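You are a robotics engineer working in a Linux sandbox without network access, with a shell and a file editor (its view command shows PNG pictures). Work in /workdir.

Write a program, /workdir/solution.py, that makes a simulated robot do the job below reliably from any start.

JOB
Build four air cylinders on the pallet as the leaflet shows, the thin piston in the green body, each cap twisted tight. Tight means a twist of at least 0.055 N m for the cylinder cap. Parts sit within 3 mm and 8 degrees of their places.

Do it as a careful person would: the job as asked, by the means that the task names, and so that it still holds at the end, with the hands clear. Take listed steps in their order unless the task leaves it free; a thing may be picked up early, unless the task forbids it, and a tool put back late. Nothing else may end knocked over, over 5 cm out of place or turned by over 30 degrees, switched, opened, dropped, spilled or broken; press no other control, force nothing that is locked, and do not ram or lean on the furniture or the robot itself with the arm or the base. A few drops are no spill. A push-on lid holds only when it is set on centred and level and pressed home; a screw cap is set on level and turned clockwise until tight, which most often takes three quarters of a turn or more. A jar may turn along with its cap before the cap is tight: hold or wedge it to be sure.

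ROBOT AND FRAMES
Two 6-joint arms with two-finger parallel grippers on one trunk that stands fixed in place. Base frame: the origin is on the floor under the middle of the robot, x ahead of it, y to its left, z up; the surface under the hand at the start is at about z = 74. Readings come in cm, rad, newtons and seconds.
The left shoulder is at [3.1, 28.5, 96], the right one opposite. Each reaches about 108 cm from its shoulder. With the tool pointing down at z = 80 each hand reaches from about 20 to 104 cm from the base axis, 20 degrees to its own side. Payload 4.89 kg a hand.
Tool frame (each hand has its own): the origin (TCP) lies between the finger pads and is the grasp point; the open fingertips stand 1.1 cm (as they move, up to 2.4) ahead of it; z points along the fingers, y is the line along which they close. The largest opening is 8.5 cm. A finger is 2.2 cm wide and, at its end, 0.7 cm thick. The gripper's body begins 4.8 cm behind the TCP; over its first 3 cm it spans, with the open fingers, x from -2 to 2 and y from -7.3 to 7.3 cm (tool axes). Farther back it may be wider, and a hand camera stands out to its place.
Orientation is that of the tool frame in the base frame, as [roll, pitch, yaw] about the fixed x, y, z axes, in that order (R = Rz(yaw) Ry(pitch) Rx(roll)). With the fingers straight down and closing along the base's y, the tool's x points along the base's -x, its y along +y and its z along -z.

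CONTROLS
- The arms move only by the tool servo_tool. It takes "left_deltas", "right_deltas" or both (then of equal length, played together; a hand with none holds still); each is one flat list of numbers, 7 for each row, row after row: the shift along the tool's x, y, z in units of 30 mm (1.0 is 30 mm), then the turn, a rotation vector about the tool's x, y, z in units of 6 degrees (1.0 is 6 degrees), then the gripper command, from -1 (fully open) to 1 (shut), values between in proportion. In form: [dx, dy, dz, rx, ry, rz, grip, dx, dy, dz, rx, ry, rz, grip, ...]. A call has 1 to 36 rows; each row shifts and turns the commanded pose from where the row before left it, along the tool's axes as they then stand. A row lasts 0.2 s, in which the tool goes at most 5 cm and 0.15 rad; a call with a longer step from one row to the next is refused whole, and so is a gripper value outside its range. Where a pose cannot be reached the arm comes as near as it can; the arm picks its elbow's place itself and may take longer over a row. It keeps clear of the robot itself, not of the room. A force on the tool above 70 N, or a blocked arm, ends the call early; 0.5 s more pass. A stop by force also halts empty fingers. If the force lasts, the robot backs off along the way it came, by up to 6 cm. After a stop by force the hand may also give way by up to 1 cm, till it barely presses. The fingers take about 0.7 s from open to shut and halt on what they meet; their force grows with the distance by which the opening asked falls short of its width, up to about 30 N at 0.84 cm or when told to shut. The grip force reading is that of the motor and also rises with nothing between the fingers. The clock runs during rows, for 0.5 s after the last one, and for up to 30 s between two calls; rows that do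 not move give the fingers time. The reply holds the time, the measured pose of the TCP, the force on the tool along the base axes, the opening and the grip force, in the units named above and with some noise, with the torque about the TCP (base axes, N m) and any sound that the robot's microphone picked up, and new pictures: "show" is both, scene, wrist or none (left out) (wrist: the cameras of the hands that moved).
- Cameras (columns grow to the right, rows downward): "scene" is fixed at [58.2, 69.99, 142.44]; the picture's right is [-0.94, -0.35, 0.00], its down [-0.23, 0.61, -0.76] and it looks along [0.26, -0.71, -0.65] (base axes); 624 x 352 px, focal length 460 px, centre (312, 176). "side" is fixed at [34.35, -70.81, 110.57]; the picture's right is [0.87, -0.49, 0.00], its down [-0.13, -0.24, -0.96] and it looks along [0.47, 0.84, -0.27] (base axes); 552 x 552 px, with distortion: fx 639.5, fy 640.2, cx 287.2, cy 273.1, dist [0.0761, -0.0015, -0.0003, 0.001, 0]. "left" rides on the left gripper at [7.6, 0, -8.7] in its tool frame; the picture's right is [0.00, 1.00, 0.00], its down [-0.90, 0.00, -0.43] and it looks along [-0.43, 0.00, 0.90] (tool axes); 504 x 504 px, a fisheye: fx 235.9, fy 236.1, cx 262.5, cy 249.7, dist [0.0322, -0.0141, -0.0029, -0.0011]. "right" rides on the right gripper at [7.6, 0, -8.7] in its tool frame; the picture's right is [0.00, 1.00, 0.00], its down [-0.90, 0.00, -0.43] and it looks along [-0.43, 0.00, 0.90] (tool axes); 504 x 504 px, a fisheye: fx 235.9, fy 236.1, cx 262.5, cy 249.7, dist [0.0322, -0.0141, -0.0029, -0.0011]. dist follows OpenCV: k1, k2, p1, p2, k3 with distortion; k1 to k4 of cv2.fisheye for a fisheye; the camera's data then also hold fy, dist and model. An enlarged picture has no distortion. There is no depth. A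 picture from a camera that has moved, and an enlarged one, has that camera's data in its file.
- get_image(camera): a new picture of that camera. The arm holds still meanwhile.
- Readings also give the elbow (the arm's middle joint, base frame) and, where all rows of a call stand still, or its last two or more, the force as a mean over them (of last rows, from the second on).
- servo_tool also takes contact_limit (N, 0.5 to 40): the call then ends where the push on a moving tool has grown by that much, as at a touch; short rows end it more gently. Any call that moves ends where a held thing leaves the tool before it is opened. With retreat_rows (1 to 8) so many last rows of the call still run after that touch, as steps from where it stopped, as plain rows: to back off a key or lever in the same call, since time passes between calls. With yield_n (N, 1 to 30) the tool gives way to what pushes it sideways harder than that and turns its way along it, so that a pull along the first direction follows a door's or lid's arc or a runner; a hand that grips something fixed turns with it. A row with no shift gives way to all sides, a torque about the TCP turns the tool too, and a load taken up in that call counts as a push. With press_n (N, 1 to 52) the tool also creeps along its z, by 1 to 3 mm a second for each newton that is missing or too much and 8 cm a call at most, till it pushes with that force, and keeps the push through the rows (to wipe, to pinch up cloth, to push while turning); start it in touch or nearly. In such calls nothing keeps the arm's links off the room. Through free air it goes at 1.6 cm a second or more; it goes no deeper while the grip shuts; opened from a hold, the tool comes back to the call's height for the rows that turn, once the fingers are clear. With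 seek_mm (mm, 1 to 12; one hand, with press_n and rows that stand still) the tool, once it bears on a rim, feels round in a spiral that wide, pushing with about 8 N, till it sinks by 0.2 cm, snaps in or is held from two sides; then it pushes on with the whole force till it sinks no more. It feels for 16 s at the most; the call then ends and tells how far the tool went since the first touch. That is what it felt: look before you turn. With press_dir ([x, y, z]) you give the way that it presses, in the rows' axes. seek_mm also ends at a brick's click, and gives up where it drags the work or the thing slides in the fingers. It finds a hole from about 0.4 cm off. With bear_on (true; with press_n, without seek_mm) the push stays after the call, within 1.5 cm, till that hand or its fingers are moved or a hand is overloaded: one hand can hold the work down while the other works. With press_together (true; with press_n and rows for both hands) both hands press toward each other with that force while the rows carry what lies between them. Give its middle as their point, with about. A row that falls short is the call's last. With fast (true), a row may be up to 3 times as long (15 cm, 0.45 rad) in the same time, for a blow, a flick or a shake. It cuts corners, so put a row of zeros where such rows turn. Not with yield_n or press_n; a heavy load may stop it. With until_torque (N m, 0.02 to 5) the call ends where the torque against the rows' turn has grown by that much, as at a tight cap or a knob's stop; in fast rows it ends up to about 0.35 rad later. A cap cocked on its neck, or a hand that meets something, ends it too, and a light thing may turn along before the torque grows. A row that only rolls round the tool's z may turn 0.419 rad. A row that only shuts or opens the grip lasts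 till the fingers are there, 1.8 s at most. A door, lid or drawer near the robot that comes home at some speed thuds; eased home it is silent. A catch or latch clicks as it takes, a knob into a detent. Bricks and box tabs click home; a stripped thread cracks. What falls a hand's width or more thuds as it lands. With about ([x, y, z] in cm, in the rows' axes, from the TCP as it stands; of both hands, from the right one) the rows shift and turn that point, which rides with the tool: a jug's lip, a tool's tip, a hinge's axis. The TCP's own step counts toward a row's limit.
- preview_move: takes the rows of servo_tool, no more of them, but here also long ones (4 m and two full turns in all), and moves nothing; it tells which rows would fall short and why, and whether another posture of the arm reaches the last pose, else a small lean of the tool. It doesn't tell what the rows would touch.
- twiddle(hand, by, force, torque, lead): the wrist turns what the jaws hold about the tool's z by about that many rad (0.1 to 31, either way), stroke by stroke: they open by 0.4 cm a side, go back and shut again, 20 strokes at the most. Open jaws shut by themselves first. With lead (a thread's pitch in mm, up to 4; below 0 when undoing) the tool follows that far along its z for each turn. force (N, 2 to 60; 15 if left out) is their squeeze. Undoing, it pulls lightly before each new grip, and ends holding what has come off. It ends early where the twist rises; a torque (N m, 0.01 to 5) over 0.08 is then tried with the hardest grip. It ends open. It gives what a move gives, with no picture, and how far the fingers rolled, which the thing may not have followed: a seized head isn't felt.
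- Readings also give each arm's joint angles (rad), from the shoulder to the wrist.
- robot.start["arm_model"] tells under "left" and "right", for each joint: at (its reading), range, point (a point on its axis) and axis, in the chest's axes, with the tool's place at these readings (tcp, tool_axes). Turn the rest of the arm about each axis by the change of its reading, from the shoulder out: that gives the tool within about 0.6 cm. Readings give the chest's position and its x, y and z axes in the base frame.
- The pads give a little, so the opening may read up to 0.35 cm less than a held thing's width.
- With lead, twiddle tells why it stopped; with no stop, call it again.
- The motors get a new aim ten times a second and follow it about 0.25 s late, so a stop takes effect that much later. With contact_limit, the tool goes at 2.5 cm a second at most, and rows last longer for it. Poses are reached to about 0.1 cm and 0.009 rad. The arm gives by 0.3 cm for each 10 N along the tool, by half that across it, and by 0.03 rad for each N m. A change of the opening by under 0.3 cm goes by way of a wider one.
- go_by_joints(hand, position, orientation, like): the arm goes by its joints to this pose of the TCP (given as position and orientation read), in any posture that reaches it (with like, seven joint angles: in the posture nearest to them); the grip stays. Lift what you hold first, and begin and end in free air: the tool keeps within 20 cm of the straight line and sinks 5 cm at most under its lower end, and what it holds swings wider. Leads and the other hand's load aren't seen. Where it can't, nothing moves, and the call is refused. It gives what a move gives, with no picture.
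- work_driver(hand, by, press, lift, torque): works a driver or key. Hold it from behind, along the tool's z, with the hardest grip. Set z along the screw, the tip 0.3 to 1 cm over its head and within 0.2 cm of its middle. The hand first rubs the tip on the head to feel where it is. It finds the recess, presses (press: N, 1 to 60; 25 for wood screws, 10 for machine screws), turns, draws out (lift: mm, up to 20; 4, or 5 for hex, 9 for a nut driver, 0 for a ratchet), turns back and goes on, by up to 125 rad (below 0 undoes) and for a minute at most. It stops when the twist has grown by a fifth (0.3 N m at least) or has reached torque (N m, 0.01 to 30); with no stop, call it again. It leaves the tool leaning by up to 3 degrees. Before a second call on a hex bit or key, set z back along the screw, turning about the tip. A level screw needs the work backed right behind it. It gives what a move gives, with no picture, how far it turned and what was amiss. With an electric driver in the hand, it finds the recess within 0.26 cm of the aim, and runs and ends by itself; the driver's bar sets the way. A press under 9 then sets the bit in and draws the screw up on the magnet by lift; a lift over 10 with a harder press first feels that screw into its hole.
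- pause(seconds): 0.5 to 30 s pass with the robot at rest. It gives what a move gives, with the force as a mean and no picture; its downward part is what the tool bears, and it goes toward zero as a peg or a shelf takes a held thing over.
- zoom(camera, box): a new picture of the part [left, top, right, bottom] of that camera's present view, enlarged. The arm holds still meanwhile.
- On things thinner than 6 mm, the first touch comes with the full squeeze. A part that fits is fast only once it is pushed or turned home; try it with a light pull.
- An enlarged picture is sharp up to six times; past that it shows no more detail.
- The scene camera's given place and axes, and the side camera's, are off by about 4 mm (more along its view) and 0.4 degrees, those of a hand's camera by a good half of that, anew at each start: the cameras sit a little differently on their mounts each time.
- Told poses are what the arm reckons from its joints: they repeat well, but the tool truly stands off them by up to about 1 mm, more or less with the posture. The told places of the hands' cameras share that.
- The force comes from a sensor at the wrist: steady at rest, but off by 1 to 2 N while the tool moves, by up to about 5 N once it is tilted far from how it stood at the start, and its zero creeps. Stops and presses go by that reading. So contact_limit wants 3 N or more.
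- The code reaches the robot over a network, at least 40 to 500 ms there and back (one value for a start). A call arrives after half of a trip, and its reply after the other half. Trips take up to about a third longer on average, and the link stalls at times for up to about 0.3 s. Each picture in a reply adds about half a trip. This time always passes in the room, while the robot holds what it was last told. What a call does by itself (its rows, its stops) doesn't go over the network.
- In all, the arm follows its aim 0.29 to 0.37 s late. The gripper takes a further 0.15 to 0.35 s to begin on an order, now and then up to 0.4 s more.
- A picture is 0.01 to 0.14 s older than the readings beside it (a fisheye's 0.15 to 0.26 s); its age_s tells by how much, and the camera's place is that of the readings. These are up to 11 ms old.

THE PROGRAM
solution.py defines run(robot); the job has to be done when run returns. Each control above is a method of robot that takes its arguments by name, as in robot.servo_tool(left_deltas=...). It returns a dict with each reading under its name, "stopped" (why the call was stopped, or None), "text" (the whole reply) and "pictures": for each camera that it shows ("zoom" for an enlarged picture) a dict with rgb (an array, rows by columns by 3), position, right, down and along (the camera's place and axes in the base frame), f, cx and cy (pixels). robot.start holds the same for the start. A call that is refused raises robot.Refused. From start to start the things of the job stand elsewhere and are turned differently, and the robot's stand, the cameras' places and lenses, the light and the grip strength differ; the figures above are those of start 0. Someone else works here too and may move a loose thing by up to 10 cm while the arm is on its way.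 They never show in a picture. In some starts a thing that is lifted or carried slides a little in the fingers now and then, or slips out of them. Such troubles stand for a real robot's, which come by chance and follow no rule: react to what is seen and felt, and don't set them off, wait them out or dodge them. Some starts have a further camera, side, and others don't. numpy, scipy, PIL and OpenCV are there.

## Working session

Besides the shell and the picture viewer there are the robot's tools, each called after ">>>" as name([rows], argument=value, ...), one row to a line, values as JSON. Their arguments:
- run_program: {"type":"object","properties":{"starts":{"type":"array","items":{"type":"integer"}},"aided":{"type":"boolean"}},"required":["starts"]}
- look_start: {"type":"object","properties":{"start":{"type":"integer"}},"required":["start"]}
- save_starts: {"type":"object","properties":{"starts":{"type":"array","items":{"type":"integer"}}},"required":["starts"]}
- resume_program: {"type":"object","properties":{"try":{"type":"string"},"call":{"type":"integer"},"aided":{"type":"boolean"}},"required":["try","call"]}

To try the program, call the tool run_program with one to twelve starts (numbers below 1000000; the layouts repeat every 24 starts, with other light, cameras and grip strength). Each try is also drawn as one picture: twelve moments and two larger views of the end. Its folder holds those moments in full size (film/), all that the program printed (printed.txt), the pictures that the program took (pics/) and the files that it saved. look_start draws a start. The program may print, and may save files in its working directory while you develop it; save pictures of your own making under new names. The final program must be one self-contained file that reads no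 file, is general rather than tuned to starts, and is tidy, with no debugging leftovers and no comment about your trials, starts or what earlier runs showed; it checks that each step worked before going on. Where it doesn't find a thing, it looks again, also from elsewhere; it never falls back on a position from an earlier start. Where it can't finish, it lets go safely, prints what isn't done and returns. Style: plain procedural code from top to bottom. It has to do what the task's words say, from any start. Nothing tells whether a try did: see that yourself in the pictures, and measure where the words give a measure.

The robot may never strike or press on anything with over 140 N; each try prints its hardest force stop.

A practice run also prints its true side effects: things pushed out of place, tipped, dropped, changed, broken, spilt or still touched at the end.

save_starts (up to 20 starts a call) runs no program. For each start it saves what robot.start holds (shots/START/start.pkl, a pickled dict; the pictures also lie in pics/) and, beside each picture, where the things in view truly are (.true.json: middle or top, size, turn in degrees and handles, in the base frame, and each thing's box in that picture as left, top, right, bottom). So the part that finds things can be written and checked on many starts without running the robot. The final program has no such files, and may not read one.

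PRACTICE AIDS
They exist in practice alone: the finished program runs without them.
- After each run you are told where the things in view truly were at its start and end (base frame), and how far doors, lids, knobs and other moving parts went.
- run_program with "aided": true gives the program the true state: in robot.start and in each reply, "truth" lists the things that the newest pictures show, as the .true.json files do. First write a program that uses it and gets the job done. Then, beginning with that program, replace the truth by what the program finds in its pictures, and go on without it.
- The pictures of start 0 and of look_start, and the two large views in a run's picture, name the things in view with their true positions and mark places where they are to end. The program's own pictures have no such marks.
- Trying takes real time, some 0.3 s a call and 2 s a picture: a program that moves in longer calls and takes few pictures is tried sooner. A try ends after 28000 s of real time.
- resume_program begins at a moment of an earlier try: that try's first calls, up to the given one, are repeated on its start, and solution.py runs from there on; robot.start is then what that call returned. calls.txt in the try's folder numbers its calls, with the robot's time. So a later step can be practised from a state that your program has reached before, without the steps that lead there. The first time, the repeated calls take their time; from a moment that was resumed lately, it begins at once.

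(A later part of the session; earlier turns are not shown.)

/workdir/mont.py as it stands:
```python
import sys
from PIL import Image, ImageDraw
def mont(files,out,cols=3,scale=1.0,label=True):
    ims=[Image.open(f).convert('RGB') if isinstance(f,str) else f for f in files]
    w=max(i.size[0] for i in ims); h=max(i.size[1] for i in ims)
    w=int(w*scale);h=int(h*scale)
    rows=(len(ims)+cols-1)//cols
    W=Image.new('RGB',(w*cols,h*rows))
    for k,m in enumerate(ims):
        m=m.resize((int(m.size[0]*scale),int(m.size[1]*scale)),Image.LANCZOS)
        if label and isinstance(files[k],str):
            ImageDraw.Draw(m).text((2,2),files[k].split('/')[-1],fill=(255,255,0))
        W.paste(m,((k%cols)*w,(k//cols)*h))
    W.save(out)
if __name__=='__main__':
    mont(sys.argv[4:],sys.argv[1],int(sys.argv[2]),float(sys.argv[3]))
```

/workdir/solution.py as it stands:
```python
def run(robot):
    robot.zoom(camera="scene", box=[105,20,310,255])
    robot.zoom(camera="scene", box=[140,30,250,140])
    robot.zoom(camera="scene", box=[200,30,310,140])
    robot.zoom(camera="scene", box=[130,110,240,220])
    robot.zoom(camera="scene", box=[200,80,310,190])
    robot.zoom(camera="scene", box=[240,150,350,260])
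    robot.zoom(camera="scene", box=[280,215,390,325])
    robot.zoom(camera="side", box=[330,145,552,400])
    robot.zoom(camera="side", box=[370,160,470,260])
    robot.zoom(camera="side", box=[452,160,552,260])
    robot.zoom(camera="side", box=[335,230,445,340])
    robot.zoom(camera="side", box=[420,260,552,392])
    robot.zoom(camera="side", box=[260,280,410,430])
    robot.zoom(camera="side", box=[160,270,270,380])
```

```bash
cd /workdir; cat > truth.py <<'E'
import json,glob
def truth(s):
    out=[]
    for f in sorted(glob.glob(f'/workdir/shots/{s}/pics/*.true.json')):
        for t in json.load(open(f))['things']:
            if not any(o['name']==t['name'] and o['centre']==t['centre'] for o in out): out.append(t)
    return out
E
python3 - <<'E'
from truth import truth
import pickle
for s in range(12):
    T=truth(s)
    d=pickle.load(open(f'shots/{s}/start.pkl','rb'))
    print(s,len(T),list(d['pictures']),d['left_position'],d['right_position'],d['chest position'], d['pictures']['scene']['position'], d['pictures']['left']['f'],d['pictures']['left']['rgb'].shape,d['pictures']['left'].get('model'))
    for n in sorted(set(t['name'] for t in T)):
        print('   ',n,[(t['centre'][0],t['centre'][1])+((t['yaw'],t['centre'][2]) if 'pallet' in n else ())+((t['tilt'],) if t['tilt'] else ()) for t in T if t['name']==n], set(tuple(t['size']) for t in T if t['name']==n))
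E
```

```text
0 16 ['scene', 'right', 'left', 'side'] [52.99, 18.34, 104.5] [64.55, -23.69, 108.98] [-0.0, -0.0, 96.0] [ 58.2   69.99 142.44] 235.9 (504, 504, 3) fisheye
    assembly pallet [(86.1, 4.3, -3.0, 76.0)] {(12.2, 17.6, 4.1)}
    coil spring [(75.0, -6.7), (90.8, 18.0), (75.3, 13.1), (71.4, -6.0)] {(1.5, 1.5, 1.4)}
    cylinder cap [(83.8, -10.0), (77.1, -21.1), (69.0, -12.8)] {(4.0, 4.0, 0.8)}
    narrow-bore cylinder body [(70.8, 21.3)] {(4.0, 4.0, 2.2)}
    thin piston [(99.0, 27.4)] {(1.6, 1.6, 2.1)}
    wide piston [(76.0, -0.9), (72.8, 31.3), (68.6, 26.4)] {(2.0, 2.0, 2.1)}
    wide-bore cylinder body [(79.8, 21.0), (69.5, 8.5), (88.8, 27.5)] {(4.0, 4.0, 2.5)}
1 16 ['scene', 'right', 'left', 'side'] [51.59, 21.74, 107.73] [58.34, -27.84, 103.39] [0.01, 0.0, 96.0] [ 51.83  66.12 151.33] 235.9 (504, 504, 3) fisheye
    assembly pallet [(85.7, 10.6, -3.0, 76.0)] {(12.2, 17.6, 4.1)}
    coil spring [(67.6, 13.2), (91.7, -10.4), (68.5, 25.6), (83.5, -11.1)] {(1.5, 1.5, 1.4)}
    cylinder cap [(73.6, 25.6), (70.2, -7.0), (88.2, -17.9)] {(4.0, 4.0, 0.8)}
    narrow-bore cylinder body [(93.5, 33.9)] {(4.0, 4.0, 2.2)}
    thin piston [(63.6, 14.1)] {(1.6, 1.6, 2.1)}
    wide piston [(85.9, 31.2), (65.1, 3.0), (73.3, 5.9)] {(2.0, 2.0, 2.1)}
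    wide-bore cylinder body [(75.2, 32.5), (81.6, 24.6), (67.1, 35.1)] {(4.0, 4.0, 2.5)}
2 16 ['scene', 'right', 'left', 'side'] [57.81, 33.21, 107.18] [51.95, -21.18, 105.2] [0.0, 0.01, 96.0] [ 42.54  12.11 173.39] 235.9 (504, 504, 3) fisheye
    assembly pallet [(80.6, 13.6, 3.0, 76.0)] {(12.2, 17.6, 4.1)}
    coil spring [(64.4, 4.6), (70.0, 12.6), (69.8, 1.5), (62.3, 14.9)] {(1.5, 1.5, 1.4)}
    cylinder cap [(67.9, -4.4), (85.1, -7.2), (75.6, -4.1)] {(4.0, 4.0, 0.8)}
    narrow-bore cylinder body [(78.3, 32.1)] {(4.0, 4.0, 2.2)}
    thin piston [(71.0, 22.1)] {(1.6, 1.6, 2.1)}
    wide piston [(83.9, 32.2), (78.3, 41.2), (67.4, 8.3)] {(2.0, 2.0, 2.1)}
    wide-bore cylinder body [(69.5, 33.7), (65.3, 22.0), (63.3, 35.5)] {(4.0, 4.0, 2.5)}
3 16 ['scene', 'right', 'left', 'side'] [62.22, 39.05, 108.13] [56.95, -18.16, 106.55] [-0.0, -0.01, 95.99] [ 71.38  67.46 156.06] 235.9 (504, 504, 3) fisheye
    assembly pallet [(84.3, 6.5, -1.0, 76.0)] {(12.2, 17.6, 4.1)}
    coil spring [(64.8, 15.2), (72.2, 13.4), (71.0, 25.7), (70.6, -2.5)] {(1.5, 1.5, 1.4)}
    cylinder cap [(88.9, -20.5), (86.7, -14.1), (76.7, -19.3)] {(4.0, 4.0, 0.8)}
    narrow-bore cylinder body [(67.2, 4.5)] {(4.0, 4.0, 2.2)}
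    thin piston [(73.7, 37.9)] {(1.6, 1.6, 2.1)}
    wide piston [(65.0, -3.7), (73.6, 5.7), (67.9, 10.9)] {(2.0, 2.0, 2.1)}
    wide-bore cylinder body [(71.6, 31.1), (78.4, 22.4), (95.6, 31.3)] {(4.0, 4.0, 2.5)}
4 16 ['scene', 'right', 'left', 'side'] [66.39, 28.55, 100.98] [67.72, -41.5, 101.2] [0.0, -0.01, 96.01] [107.38 -67.76 141.77] 235.9 (504, 504, 3) fisheye
    assembly pallet [(88.4, 10.4, -172.0, 76.0)] {(12.2, 17.6, 4.1)}
    coil spring [(85.4, -20.7), (88.4, -4.8), (94.6, -16.6), (78.8, -13.5)] {(1.5, 1.5, 1.4)}
    cylinder cap [(69.5, -25.1), (91.7, -26.8), (81.6, -8.0)] {(4.0, 4.0, 0.8)}
    narrow-bore cylinder body [(81.0, 32.4)] {(4.0, 4.0, 2.2)}
    thin piston [(67.8, 3.5)] {(1.6, 1.6, 2.1)}
    wide piston [(76.0, 29.8), (67.2, 20.8), (72.3, 5.5)] {(2.0, 2.0, 2.1)}
    wide-bore cylinder body [(74.3, 21.2), (70.7, 27.9), (89.0, 29.1)] {(4.0, 4.0, 2.5)}
5 16 ['scene', 'right', 'left', 'side'] [59.6, 26.72, 101.54] [70.02, -24.07, 99.73] [-0.01, -0.01, 96.0] [ 87.65 -67.99 148.11] 235.9 (504, 504, 3) fisheye
    assembly pallet [(80.9, 2.9, 5.0, 76.0)] {(12.2, 17.6, 4.1)}
    coil spring [(68.1, -23.4), (69.6, 13.2), (60.0, 3.8), (71.2, -9.0)] {(1.5, 1.5, 1.4)}
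    cylinder cap [(61.8, -11.2), (96.8, -24.2), (63.4, 19.9)] {(4.0, 4.0, 0.8)}
    narrow-bore cylinder body [(62.2, 26.2)] {(4.0, 4.0, 2.2)}
    thin piston [(77.6, -12.1)] {(1.6, 1.6, 2.1)}
    wide piston [(80.8, 16.1), (84.4, 26.9), (66.0, 33.0)] {(2.0, 2.0, 2.1)}
    wide-bore cylinder body [(70.4, 19.1), (75.2, 31.0), (77.4, 23.6)] {(4.0, 4.0, 2.5)}
6 16 ['scene', 'right', 'left', 'side'] [61.43, 38.67, 100.39] [61.15, -17.4, 108.86] [-0.01, 0.01, 96.01] [ 72.13  69.79 156.67] 235.9 (504, 504, 3) fisheye
    assembly pallet [(84.3, 17.1, -4.0, 76.0)] {(12.2, 17.6, 4.1)}
    coil spring [(67.0, 8.4), (90.9, -11.7), (74.1, 10.8), (73.8, 21.9)] {(1.5, 1.5, 1.4)}
    cylinder cap [(72.6, 2.7), (77.4, -4.8), (83.2, 3.5)] {(4.0, 4.0, 0.8)}
    narrow-bore cylinder body [(84.5, 43.0)] {(4.0, 4.0, 2.2)}
    thin piston [(86.2, 29.0)] {(1.6, 1.6, 2.1)}
    wide piston [(70.7, 29.0), (102.0, 34.4), (71.7, -3.0)] {(2.0, 2.0, 2.1)}
    wide-bore cylinder body [(67.8, 16.4), (76.7, 35.7), (72.9, 45.1)] {(4.0, 4.0, 2.5)}
7 16 ['scene', 'right', 'left', 'side'] [65.87, 33.88, 99.8] [62.06, -23.56, 104.15] [0.01, -0.01, 95.99] [ 91.67 -49.01 148.7 ] 235.9 (504, 504, 3) fisheye
    assembly pallet [(88.5, 8.0, 0.0, 76.0)] {(12.2, 17.6, 4.1)}
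    coil spring [(75.0, 3.5), (74.4, 8.9), (92.6, -15.9), (78.9, 5.7)] {(1.5, 1.5, 1.4)}
    cylinder cap [(86.9, -13.7), (72.6, -6.6), (92.0, -4.8)] {(4.0, 4.0, 0.8)}
    narrow-bore cylinder body [(92.0, 32.7)] {(4.0, 4.0, 2.2)}
    thin piston [(82.0, -3.8)] {(1.6, 1.6, 2.1)}
    wide piston [(70.5, 2.2), (91.4, 24.0), (79.7, 10.9)] {(2.0, 2.0, 2.1)}
    wide-bore cylinder body [(80.5, 34.7), (81.1, 23.1), (72.3, 31.6)] {(4.0, 4.0, 2.5)}
8 16 ['scene', 'right', 'left', 'side'] [54.58, 12.74, 102.77] [62.02, -38.26, 109.06] [-0.0, -0.0, 95.99] [ 53.56  54.69 152.  ] 235.9 (504, 504, 3) fisheye
    assembly pallet [(83.5, -2.0, 0.0, 76.0)] {(12.2, 17.6, 4.1)}
    coil spring [(75.0, 10.3), (68.2, 6.7), (68.8, -31.0), (74.7, -24.4)] {(1.5, 1.5, 1.4)}
    cylinder cap [(69.3, -8.3), (71.8, -16.4), (80.7, -22.9)] {(4.0, 4.0, 0.8)}
    narrow-bore cylinder body [(73.3, 25.8)] {(4.0, 4.0, 2.2)}
    thin piston [(64.8, 14.6)] {(1.6, 1.6, 2.1)}
    wide piston [(77.2, 14.2), (73.8, 1.7), (64.7, 0.8)] {(2.0, 2.0, 2.1)}
    wide-bore cylinder body [(80.6, 20.7), (94.0, 23.4), (89.9, 15.4)] {(4.0, 4.0, 2.5)}
9 16 ['scene', 'right', 'left', 'side'] [51.07, 23.03, 109.77] [52.85, -18.74, 106.42] [-0.02, 0.02, 95.99] [ 34.29  75.69 137.4 ] 235.9 (504, 504, 3) fisheye
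    assembly pallet [(86.1, 15.1, 1.0, 76.0)] {(12.2, 17.6, 4.1)}
    coil spring [(64.8, 1.9), (88.9, -2.6), (73.0, 17.3), (72.4, -16.2)] {(1.5, 1.5, 1.4)}
    cylinder cap [(72.2, -2.3), (72.8, 10.4), (66.0, 10.5)] {(4.0, 4.0, 0.8)}
    narrow-bore cylinder body [(91.4, 38.3)] {(4.0, 4.0, 2.2)}
    thin piston [(69.3, 2.8)] {(1.6, 1.6, 2.1)}
    wide piston [(87.6, 28.4), (85.5, 34.5), (66.1, -9.6)] {(2.0, 2.0, 2.1)}
    wide-bore cylinder body [(74.6, 25.7), (78.9, 39.9), (66.2, 23.5)] {(4.0, 4.0, 2.5)}
10 16 ['scene', 'right', 'left', 'side'] [52.67, 19.15, 106.81] [50.17, -25.06, 106.19] [-0.01, 0.0, 96.0] [ 46.42  58.08 154.14] 235.9 (504, 504, 3) fisheye
    assembly pallet [(91.4, 9.0, 179.0, 76.0)] {(12.2, 17.6, 4.1)}
    coil spring [(80.3, 18.8), (103.4, -22.5), (85.3, 20.5), (75.9, -22.2)] {(1.5, 1.5, 1.4)}
    cylinder cap [(79.1, -16.0), (69.5, -12.0), (86.5, -12.3)] {(4.0, 4.0, 0.8)}
    narrow-bore cylinder body [(90.3, 26.3)] {(4.0, 4.0, 2.2)}
    thin piston [(73.1, 12.9)] {(1.6, 1.6, 2.1)}
    wide piston [(75.4, -3.6), (95.1, 32.3), (88.7, -6.0)] {(2.0, 2.0, 2.1)}
    wide-bore cylinder body [(75.5, 2.6), (79.2, 30.5), (103.7, 29.6)] {(4.0, 4.0, 2.5)}
11 16 ['scene', 'right', 'left', 'side'] [54.4, 13.68, 106.97] [63.33, -39.38, 102.55] [-0.01, -0.01, 96.01] [ 84.25 -65.2  155.29] 235.9 (504, 504, 3) fisheye
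    assembly pallet [(90.7, 4.2, -2.0, 76.0)] {(12.2, 17.6, 4.1)}
    coil spring [(80.1, -13.7), (90.1, -28.9), (72.3, 5.2), (78.0, -24.1)] {(1.5, 1.5, 1.4)}
    cylinder cap [(71.3, -11.2), (87.2, -23.0), (87.2, -9.4)] {(4.0, 4.0, 0.8)}
    narrow-bore cylinder body [(94.8, 30.0)] {(4.0, 4.0, 2.2)}
    thin piston [(76.9, -6.2)] {(1.6, 1.6, 2.1)}
    wide piston [(80.3, 11.0), (81.2, -2.3), (93.9, 19.3)] {(2.0, 2.0, 2.1)}
    wide-bore cylinder body [(87.0, 17.9), (74.4, 18.6), (76.9, 28.5)] {(4.0, 4.0, 2.5)}
```

View /workdir/runs/003_start2/pics/000_scene.png

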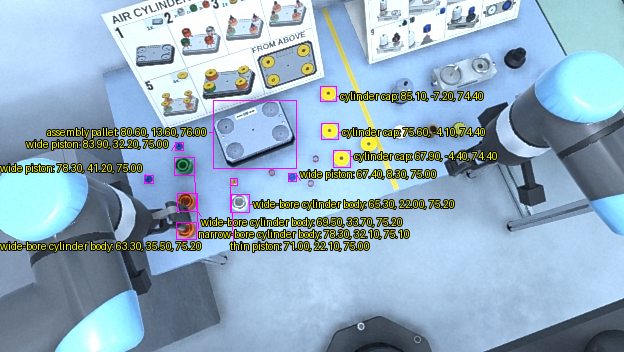

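```bash
cd /workdir; python3 - <<'E'
from PIL import Image
from mont import mont
mont([Image.open(f'shots/{i}/pics/000_side.png') for i in range(12)],'m.png',4,0.85)
E
```

```text
(no output)
```

View /workdir/m.png

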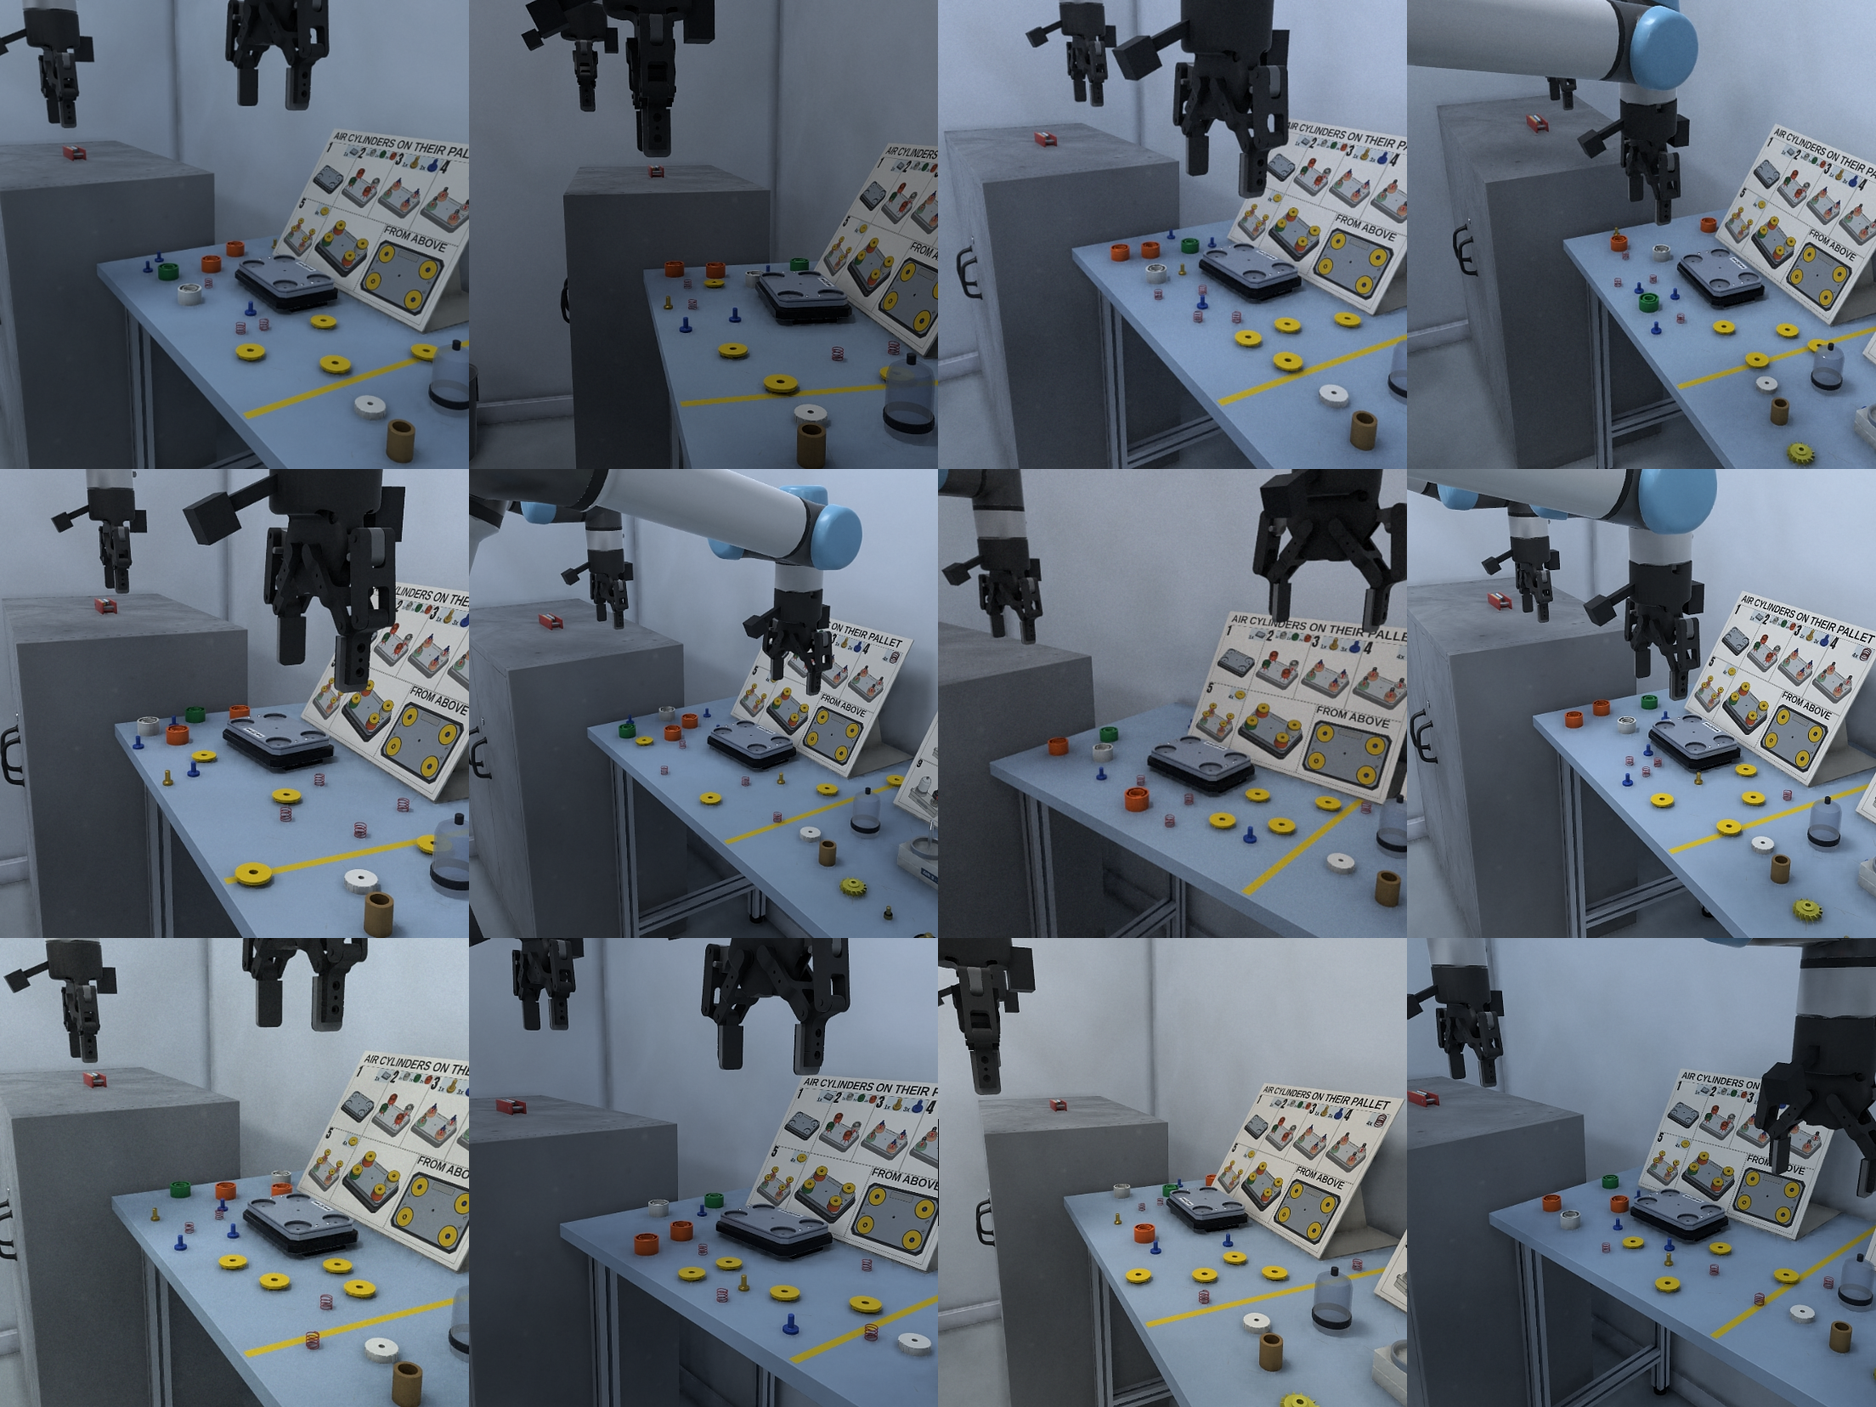

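```bash
cd /workdir; mkdir -p dev
cat > dev/lib0.py <<'E'
import numpy as np, cv2, pickle
from scipy.spatial.transform import Rotation as Rot
np.set_printoptions(precision=3, suppress=True, linewidth=200)
S = {"grip": {"left": -1.0, "right": -1.0}}
def note(r):
    S["last"] = r
    return r
def pose(h, r=None):
    r = r or S["last"]
    return np.array(r[h + "_position"], float), Rot.from_euler("xyz", r[h + "_orientation"]).as_matrix()
DOWN = np.diag([-1.0, 1.0, -1.0])
def ori(yaw=0.0, tilt=0.0):
    """yaw, tilt in degrees; tilt>0 points the fingers away from the camera side (forward)"""
    return Rot.from_euler("z", yaw, degrees=True).as_matrix() @ Rot.from_euler("y", -tilt, degrees=True).as_matrix() @ DOWN
def rows_to(p0, R0, p1, R1, g, step=4.0, turn=0.13):
    rv = Rot.from_matrix(R0.T @ R1).as_rotvec()
    n = int(max(1, np.ceil(np.linalg.norm(p1 - p0) / step), np.ceil(np.linalg.norm(rv) / turn)))
    out = []; R = R0
    for i in range(n):
        out.append(list(R.T @ (p1 - p0) / n / 3.0) + list(np.degrees(rv) / n / 6.0) + [g])
        R = R @ Rot.from_rotvec(rv / n).as_matrix()
    return out
def servo(h, rows, **k):
    k.setdefault("show", "none")
    for i in range(0, len(rows), 36):
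        r = note(S["robot"].servo_tool(**{h + "_deltas": [float(v) for row in rows[i:i + 36] for v in row]}, **k))
        if r["stopped"]:
            print("STOP", r["stopped"]); break
    return r
def move(h, p, R=None, step=4.0, turn=0.13, **k):
    p0, R0 = pose(h)
    R = R0 if R is None else R
    r = servo(h, rows_to(p0, R0, np.array(p, float), R, S["grip"][h], step, turn), **k)
    return r
def gapcmd(gap): return float(np.clip(1 - 2 * gap / 8.5, -1, 1))
def grip(h, gap, **k):
    S["grip"][h] = gapcmd(gap)
    return servo(h, [[0] * 6 + [S["grip"][h]]], **k)
def st(h, tag=""):
    r = S["last"]
    p, R = pose(h)
    print(tag, "t=%.1f" % r["time"], "p", p, "rpy", np.degrees(r[h + "_orientation"]).round(1), "F", r[h + "_ft_force"], "T", r[h + "_ft_torque"], "gap", r[h + "_finger_gap"], "gf", r[h + "_gripper_force"], r["stopped"] or "", extra(r))
def extra(r):
    return " | ".join(l for l in r["text"].split("\n") if not l.startswith(("time", "left_", "right_", "chest")))
CAMP = np.array([7.6, 0, -8.7]); CAMR = np.array([[0, -0.9029, -0.4299], [1, 0, 0], [0, -0.4299, 0.9029]])
def fish(h, P):
    c = S["robot"].start["pictures"].get(h) or S["cam"][h]
    p, R = pose(h)
    q = CAMR.T @ (R.T @ (np.array(P, float) - p) - CAMP)
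    th = np.arctan2(np.hypot(q[0], q[1]), q[2]); d = c["dist"]
    td = th * (1 + d[0] * th**2 + d[1] * th**4 + d[2] * th**6 + d[3] * th**8)
    s = td / max(np.hypot(q[0], q[1]), 1e-9)
    return np.array([c["cx"] + c["f"] * s * q[0], c["cy"] + c["fy"] * s * q[1]])
N = [0]
def snap(h, P=None, half=42, name=None):
    if P is None:
        r = note(S["robot"].get_image(camera=h)); pic = r["pictures"][h]
    else:
        u = fish(h, P)
        r = S["robot"].zoom(camera=h, box=[int(round(v)) for v in (u[0] - half, u[1] - half, u[0] + half, u[1] + half)]); pic = r["pictures"]["zoom"]
    N[0] += 1
    pickle.dump((pic, {k: v for k, v in S["last"].items() if k != "pictures"}), open("%s.pkl" % (name or "s%03d" % N[0]), "wb"))
    return pic
def begin(robot):
    S["robot"] = robot; note(robot.start)
    d = pickle.loads(bytes.fromhex(CAMHEX)); S["cam"] = {"left": d, "right": d}
    for h in ("left", "right"):
        S["grip"][h] = gapcmd(robot.start[h + "_finger_gap"]) if robot.start[h + "_gripper_force"] < 3 else 1.0
CAMHEX = pickle.dumps(dict(f=235.9, fy=236.1, cx=262.5, cy=249.7, dist=[0.0322, -0.0141, -0.0029, -0.0011])).hex()
E
cat > dev/mk.sh <<'E'
#!/bin/bash
cat /workdir/dev/lib0.py "$@" > /workdir/solution.py
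E
chmod +x dev/mk.sh
cat > dev/e1.py <<'E'
def run(robot):
    begin(robot); h="left"
    def over(P, d, tilt=-25.5, yaw=0):
        R=ori(yaw,tilt); cam=np.array(P)-d*(R@CAMR[:,2])
        move(h, cam-R@CAMP, R); st(h); print("   aim", cam-R@CAMP)
    over([69.5,8.5,76.5], 16); snap(h); r=robot.zoom(camera=h, box=[220,208,304,292]); print({k:v for k,v in r.items() if k!="pictures"}); print({k:v for k,v in r["pictures"]["zoom"].items() if k!="rgb"})
    snap(h,[69.5,8.5,76.5],42,"silver")
    over([70.8,21.3,76.2], 16); snap(h,[70.8,21.3,76.2],42,"green")
    over([79.8,21.0,76.5], 16); snap(h,[79.8,21.0,76.5],42,"orange")
    over([79.8,21.0,76.5], 15, 0); snap(h,[79.8,21.0,76.5],42,"orange2")
    move(h,[78,15,88],ori(0,0))
    over([83,4.3,78.1], 20, -10); snap(h); snap(h,[86,4.3,78.1],120,"pallet")
    snap(h,[83,10,78.1],42,"pocket")
    snap(h,[83,-1.5,78.1],42,"pocket2")
    r=robot.zoom(camera=h, box=[60,100,160,200]); print({k:v for k,v in r["pictures"]["zoom"].items() if k!="rgb"})
    r=robot.zoom(camera=h, box=[0,0,504,504]); print({k:v for k,v in r["pictures"]["zoom"].items() if k!="rgb"})
    r=robot.zoom(camera=h, box=[250,250,270,270]); print({k:v for k,v in r["pictures"]["zoom"].items() if k!="rgb"})
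    r=note(robot.get_image(camera=h)); print({k:v for k,v in r["pictures"][h].items() if k!="rgb"}); st(h)
    move(h,[65,15,95],ori(0,0))
    h="right"
    move(h,[60,-16,90],ori(0,0))
    for yaw in (0,40):
        R=ori(yaw,45); 
        P=np.array([69,-12.8,74.4]); cam=P-13*(R@CAMR[:,2]); p=cam-R@CAMP; p[2]=max(p[2],80)
        move(h,p+[0,0,6],R); move(h,p,R); st(h); snap(h); snap(h,P,42,"cap%d"%yaw)
        move(h,p+[0,0,6],R)
E
dev/mk.sh dev/e1.py
```

```text
(no output)
```

>>> run_program(starts=[0])

```text
start 0: the program crashed; ended at 3 s after 3 calls; force stops 0; side effects: none; picture: runs/004_start0/film.png
truly, at the start (base frame, cm): assembly pallet middle [86.1, 4.3, 76.0], turned -3.0 degrees; wide-bore cylinder body middle [79.8, 21.0, 75.2], turned -180.0 degrees; wide piston middle [76.0, -0.9, 75.0], turned 28.0 degrees; coil spring middle [75.0, -6.7, 74.7], turned -164.0 degrees; narrow-bore cylinder body middle [70.8, 21.3, 75.1], turned -1.0 degrees; thin piston middle [99.0, 27.4, 75.0], turned 6.0 degrees; coil spring middle [90.8, 18.0, 74.7], turned -93.0 degrees; wide-bore cylinder body middle [69.5, 8.5, 75.2], turned 21.0 degrees; wide piston middle [72.8, 31.3, 75.0], turned 113.0 degrees; coil spring middle [75.3, 13.1, 74.7], turned 69.0 degrees; wide-bore cylinder body middle [88.8, 27.5, 75.2], turned -82.0 degrees; wide piston middle [68.6, 26.4, 75.0], turned -11.0 degrees; coil spring middle [71.4, -6.0, 74.7], turned 150.0 degrees; cylinder cap middle [83.8, -10.0, 74.4], turned 140.0 degrees; cylinder cap middle [77.1, -21.1, 74.4], turned -144.0 degrees; cylinder cap middle [69.0, -12.8, 74.4], turned 57.0 degrees
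truly, at the end (base frame, cm): assembly pallet middle [86.1, 4.3, 76.0], turned -3.0 degrees; wide-bore cylinder body middle [79.8, 21.0, 75.2], turned -180.0 degrees; wide piston middle [76.0, -0.9, 75.0], turned 28.0 degrees; coil spring middle [75.0, -6.7, 74.7], turned -164.0 degrees; narrow-bore cylinder body middle [70.8, 21.3, 75.1], turned -1.0 degrees; thin piston middle [99.0, 27.4, 75.0], turned 6.0 degrees; coil spring middle [90.8, 18.0, 74.7], turned -93.0 degrees; wide-bore cylinder body middle [69.2, -0.5, 75.2], turned 18.0 degrees; wide piston middle [72.8, 31.3, 75.0], turned 113.0 degrees; coil spring middle [75.3, 13.1, 74.7], turned 69.0 degrees; wide-bore cylinder body middle [88.8, 27.5, 75.2], turned -82.0 degrees; wide piston middle [68.6, 26.4, 75.0], turned -11.0 degrees; coil spring middle [71.4, -6.0, 74.7], turned 150.0 degrees; cylinder cap middle [83.8, -10.0, 74.4], turned 140.0 degrees; cylinder cap middle [77.1, -21.1, 74.4], turned -144.0 degrees; cylinder cap middle [69.0, -12.8, 74.4], turned 57.0 degrees
 t=2.3 p [72.61  8.48 81.37] rpy [179.9 -25.6 179.9] F [-0.3, 0.3, 1.1] T [-0.04, -0.06, 0.08] gap 8.51 gf 0.0  left joints allow a turn about the tool's z of: [3.142, -2.793]
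   aim [72.625  8.5   81.376]
{'stopped': None, 'text': '5.88 times; it has an f, cx and cy of its own', '5.88 times; it has an f, cx and cy of its own': ''}
{'position': array([69.59,  8.51, 92.55]), 'right': array([0.004, 1.   , 0.001]), 'down': array([ 1.   , -0.004, -0.002]), 'along': array([-0.002,  0.001, -1.   ]), 'f': 1387.0, 'cx': 254.8, 'cy': 249.9, 'age_s': 0.193}
Traceback (most recent call last):
  File "solution.py", line 76, in run
    snap(h,[69.5,8.5,76.5],42,"silver")
    ~~~~^^^^^^^^^^^^^^^^^^^^^^^^^^^^^^^
  File "solution.py", line 59, in snap
    u = fish(h, P)
  File "solution.py", line 48, in fish
    p, R = pose(h)
           ~~~~^^^
  File "solution.py", line 10, in pose
    return np.array(r[h + "_position"], float), Rot.from_euler("xyz", r[h + "_orientation"]).as_matrix()
                    ~^^^^^^^^^^^^^^^^^
KeyError: 'left_position'
```

```bash
cd /workdir; sed -i 's/r = note(S\["robot"\].get_image(camera=h))/r = S["robot"].get_image(camera=h)/' dev/lib0.py; sed -i 's/r=note(robot.get_image(camera=h))/r=robot.get_image(camera=h)/; s/    snap(h,\[69.5,8.5,76.5\],42,"silver")/    over([69.2,-0.5,76.5], 16); snap(h,[69.2,-0.5,76.5],42,"silver")/' dev/e1.py; dev/mk.sh dev/e1.py
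```

```text
(no output)
```

>>> run_program(starts=[0])

```text
start 0: the program ran to its end; ended at 33 s after 33 calls; force stops 0; side effects: none; picture: runs/005_start0/film.png
truly, at the start (base frame, cm): assembly pallet middle [86.1, 4.3, 76.0], turned -3.0 degrees; wide-bore cylinder body middle [79.8, 21.0, 75.2], turned -180.0 degrees; wide piston middle [76.0, -0.9, 75.0], turned 28.0 degrees; coil spring middle [75.0, -6.7, 74.7], turned -164.0 degrees; narrow-bore cylinder body middle [70.8, 21.3, 75.1], turned -1.0 degrees; thin piston middle [99.0, 27.4, 75.0], turned 6.0 degrees; coil spring middle [90.8, 18.0, 74.7], turned -93.0 degrees; wide-bore cylinder body middle [69.5, 8.5, 75.2], turned 21.0 degrees; wide piston middle [72.8, 31.3, 75.0], turned 113.0 degrees; coil spring middle [75.3, 13.1, 74.7], turned 69.0 degrees; wide-bore cylinder body middle [88.8, 27.5, 75.2], turned -82.0 degrees; wide piston middle [68.6, 26.4, 75.0], turned -11.0 degrees; coil spring middle [71.4, -6.0, 74.7], turned 150.0 degrees; cylinder cap middle [83.8, -10.0, 74.4], turned 140.0 degrees; cylinder cap middle [77.1, -21.1, 74.4], turned -144.0 degrees; cylinder cap middle [69.0, -12.8, 74.4], turned 57.0 degrees
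truly, at the end (base frame, cm): assembly pallet middle [86.1, 4.3, 76.0], turned -3.0 degrees; wide-bore cylinder body middle [79.8, 21.0, 75.2], turned -180.0 degrees; wide piston middle [76.0, -0.9, 75.0], turned 28.0 degrees; coil spring middle [75.0, -6.7, 74.7], turned -164.0 degrees; narrow-bore cylinder body middle [70.8, 21.3, 75.1], turned -1.0 degrees; thin piston middle [99.0, 27.4, 75.0], turned 6.0 degrees; coil spring middle [90.8, 18.0, 74.7], turned -93.0 degrees; wide-bore cylinder body middle [69.5, 8.5, 75.2], turned 21.0 degrees; wide piston middle [72.8, 31.3, 75.0], turned 113.0 degrees; coil spring middle [75.3, 13.1, 74.7], turned 69.0 degrees; wide-bore cylinder body middle [88.8, 27.5, 75.2], turned -82.0 degrees; wide piston middle [68.6, 26.4, 75.0], turned -11.0 degrees; coil spring middle [71.4, -6.0, 74.7], turned 150.0 degrees; cylinder cap middle [83.8, -10.0, 74.4], turned 140.0 degrees; cylinder cap middle [77.1, -21.1, 74.4], turned -144.0 degrees; cylinder cap middle [69.0, -12.8, 74.4], turned 57.0 degrees
-25.5 179.9] F [-0.3, 0.8, -0.6] T [-0.09, 0.03, 0.11] gap 8.51 gf 0.1  left joints allow a turn about the tool's z of: [3.316, -2.618]
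   aim [72.325 -0.5   81.376]
 t=6.9 p [73.9  21.34 81.11] rpy [-179.7  -25.6  179.9] F [-0.1, 0.2, 0.7] T [-0.02, -0.04, 0.07] gap 8.51 gf 0.1  left joints allow a turn about the tool's z of: [3.142, -2.967]
   aim [73.925 21.3   81.076]
 t=8.7 p [82.89 20.95 81.31] rpy [-179.8  -25.4  179.9] F [-0.8, 0.8, 0.0] T [-0.11, -0.08, 0.1] gap 8.51 gf 0.1  left joints allow a turn about the tool's z of: [3.142, -2.967]
   aim [82.925 21.    81.376]
 t=10.7 p [80.99 21.05 81.35] rpy [ 179.9    0.1 -179.9] F [-0.5, 0.7, -0.3] T [-0.09, -0.07, 0.0] gap 8.51 gf 0.0  left joints allow a turn about the tool's z of: [3.142, -2.967]
   aim [80.951 21.    81.343]
 t=14.1 p [83.67  4.21 87.63] rpy [-179.9   -9.8 -179.9] F [-0.9, 0.3, 1.0] T [-0.05, -0.12, 0.02] gap 8.51 gf 0.0  left joints allow a turn about the tool's z of: [3.316, -2.793]
   aim [83.642  4.3   87.489]
{'position': array([77.74,  4.31, 97.53]), 'right': array([-0.001,  1.   , -0.004]), 'down': array([0.964, 0.001, 0.266]), 'along': array([ 0.266, -0.003, -0.964]), 'f': 532.4, 'cx': 753.2, 'cy': 590.5, 'age_s': 0.217}
{'position': array([77.75,  4.31, 97.53]), 'right': array([-0.001,  1.   , -0.004]), 'down': array([0.964, 0.001, 0.266]), 'along': array([ 0.266, -0.003, -0.964]), 'f': 117.5, 'cx': 251.8, 'cy': 251.8, 'age_s': 0.196}
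{'position': array([77.74,  4.31, 97.53]), 'right': array([-0.001,  1.   , -0.004]), 'down': array([0.964, 0.001, 0.266]), 'along': array([ 0.266, -0.003, -0.964]), 'f': 1880.1, 'cx': 271.7, 'cy': 169.9, 'age_s': 0.208}
{'position': array([77.75,  4.31, 97.53]), 'right': array([-0.001,  1.   , -0.004]), 'down': array([0.964, 0.001, 0.266]), 'along': array([ 0.266, -0.003, -0.964]), 'f': 235.9, 'cx': 262.5, 'cy': 249.7, 'fy': 236.1, 'dist': array([ 0.032, -0.014, -0.003, -0.001]), 'model': 'fisheye', 'age_s': 0.22}
 t=14.1 p [83.67  4.21 87.63] rpy [-179.9   -9.8 -179.9] F [-0.9, 0.3, 1.0] T [-0.05, -0.12, 0.02] gap 8.51 gf 0.0  left joints allow a turn about the tool's z of: [3.316, -2.793]
 t=25.4 p [ 68.29 -12.82  79.95] rpy [179.7  45.2 179.7] F [0.4, 0.0, 1.0] T [0.01, 0.1, 0.05] gap 8.51 gf 0.1  right joints allow a turn about the tool's z of: [2.793, -3.142]
 t=30.8 p [ 68.36 -13.29  80.07] rpy [ 179.9   44.8 -140.2] F [0.5, 0.4, 0.3] T [-0.06, 0.07, 0.02] gap 8.51 gf 0.1  right joints allow a turn about the tool's z of: [3.491, -2.443]
```

```bash
cd /workdir; D=$(ls -d runs/* | tail -1); ls $D $D/pics
```

```text
runs/005_start0:
calls.txt
cap0.pkl
cap40.pkl
film
film.png
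green.pkl
orange.pkl
orange2.pkl
pallet.pkl
pics
pocket.pkl
pocket2.pkl
printed.txt
s001.pkl
s006.pkl
s010.pkl
s012.pkl
silver.pkl
solution.py

runs/005_start0/pics:
000_left.json
000_left.png
000_right.json
000_right.png
000_scene.json
000_scene.png
000_side.json
000_side.png
002_left.json
002_left.png
003_zoom.json
003_zoom.png
005_zoom.json
005_zoom.png
008_zoom.json
008_zoom.png
010_zoom.json
010_zoom.png
012_zoom.json
012_zoom.png
016_left.json
016_left.png
017_zoom.json
017_zoom.png
018_zoom.json
018_zoom.png
019_zoom.json
019_zoom.png
020_zoom.json
020_zoom.png
021_zoom.json
021_zoom.png
022_zoom.json
022_zoom.png
023_left.json
023_left.png
030_right.json
030_right.png
031_zoom.json
031_zoom.png
036_right.json
036_right.png
037_zoom.json
037_zoom.png
```

```bash
cd /workdir; P=runs/005_start0/pics; python3 mont.py m.png 4 0.95 $P/002_left.png $P/003_zoom.png $P/008_zoom.png $P/010_zoom.png $P/012_zoom.png $P/016_left.png $P/017_zoom.png $P/018_zoom.png $P/022_zoom.png $P/030_right.png $P/031_zoom.png $P/037_zoom.png
```

```text
(no output)
```

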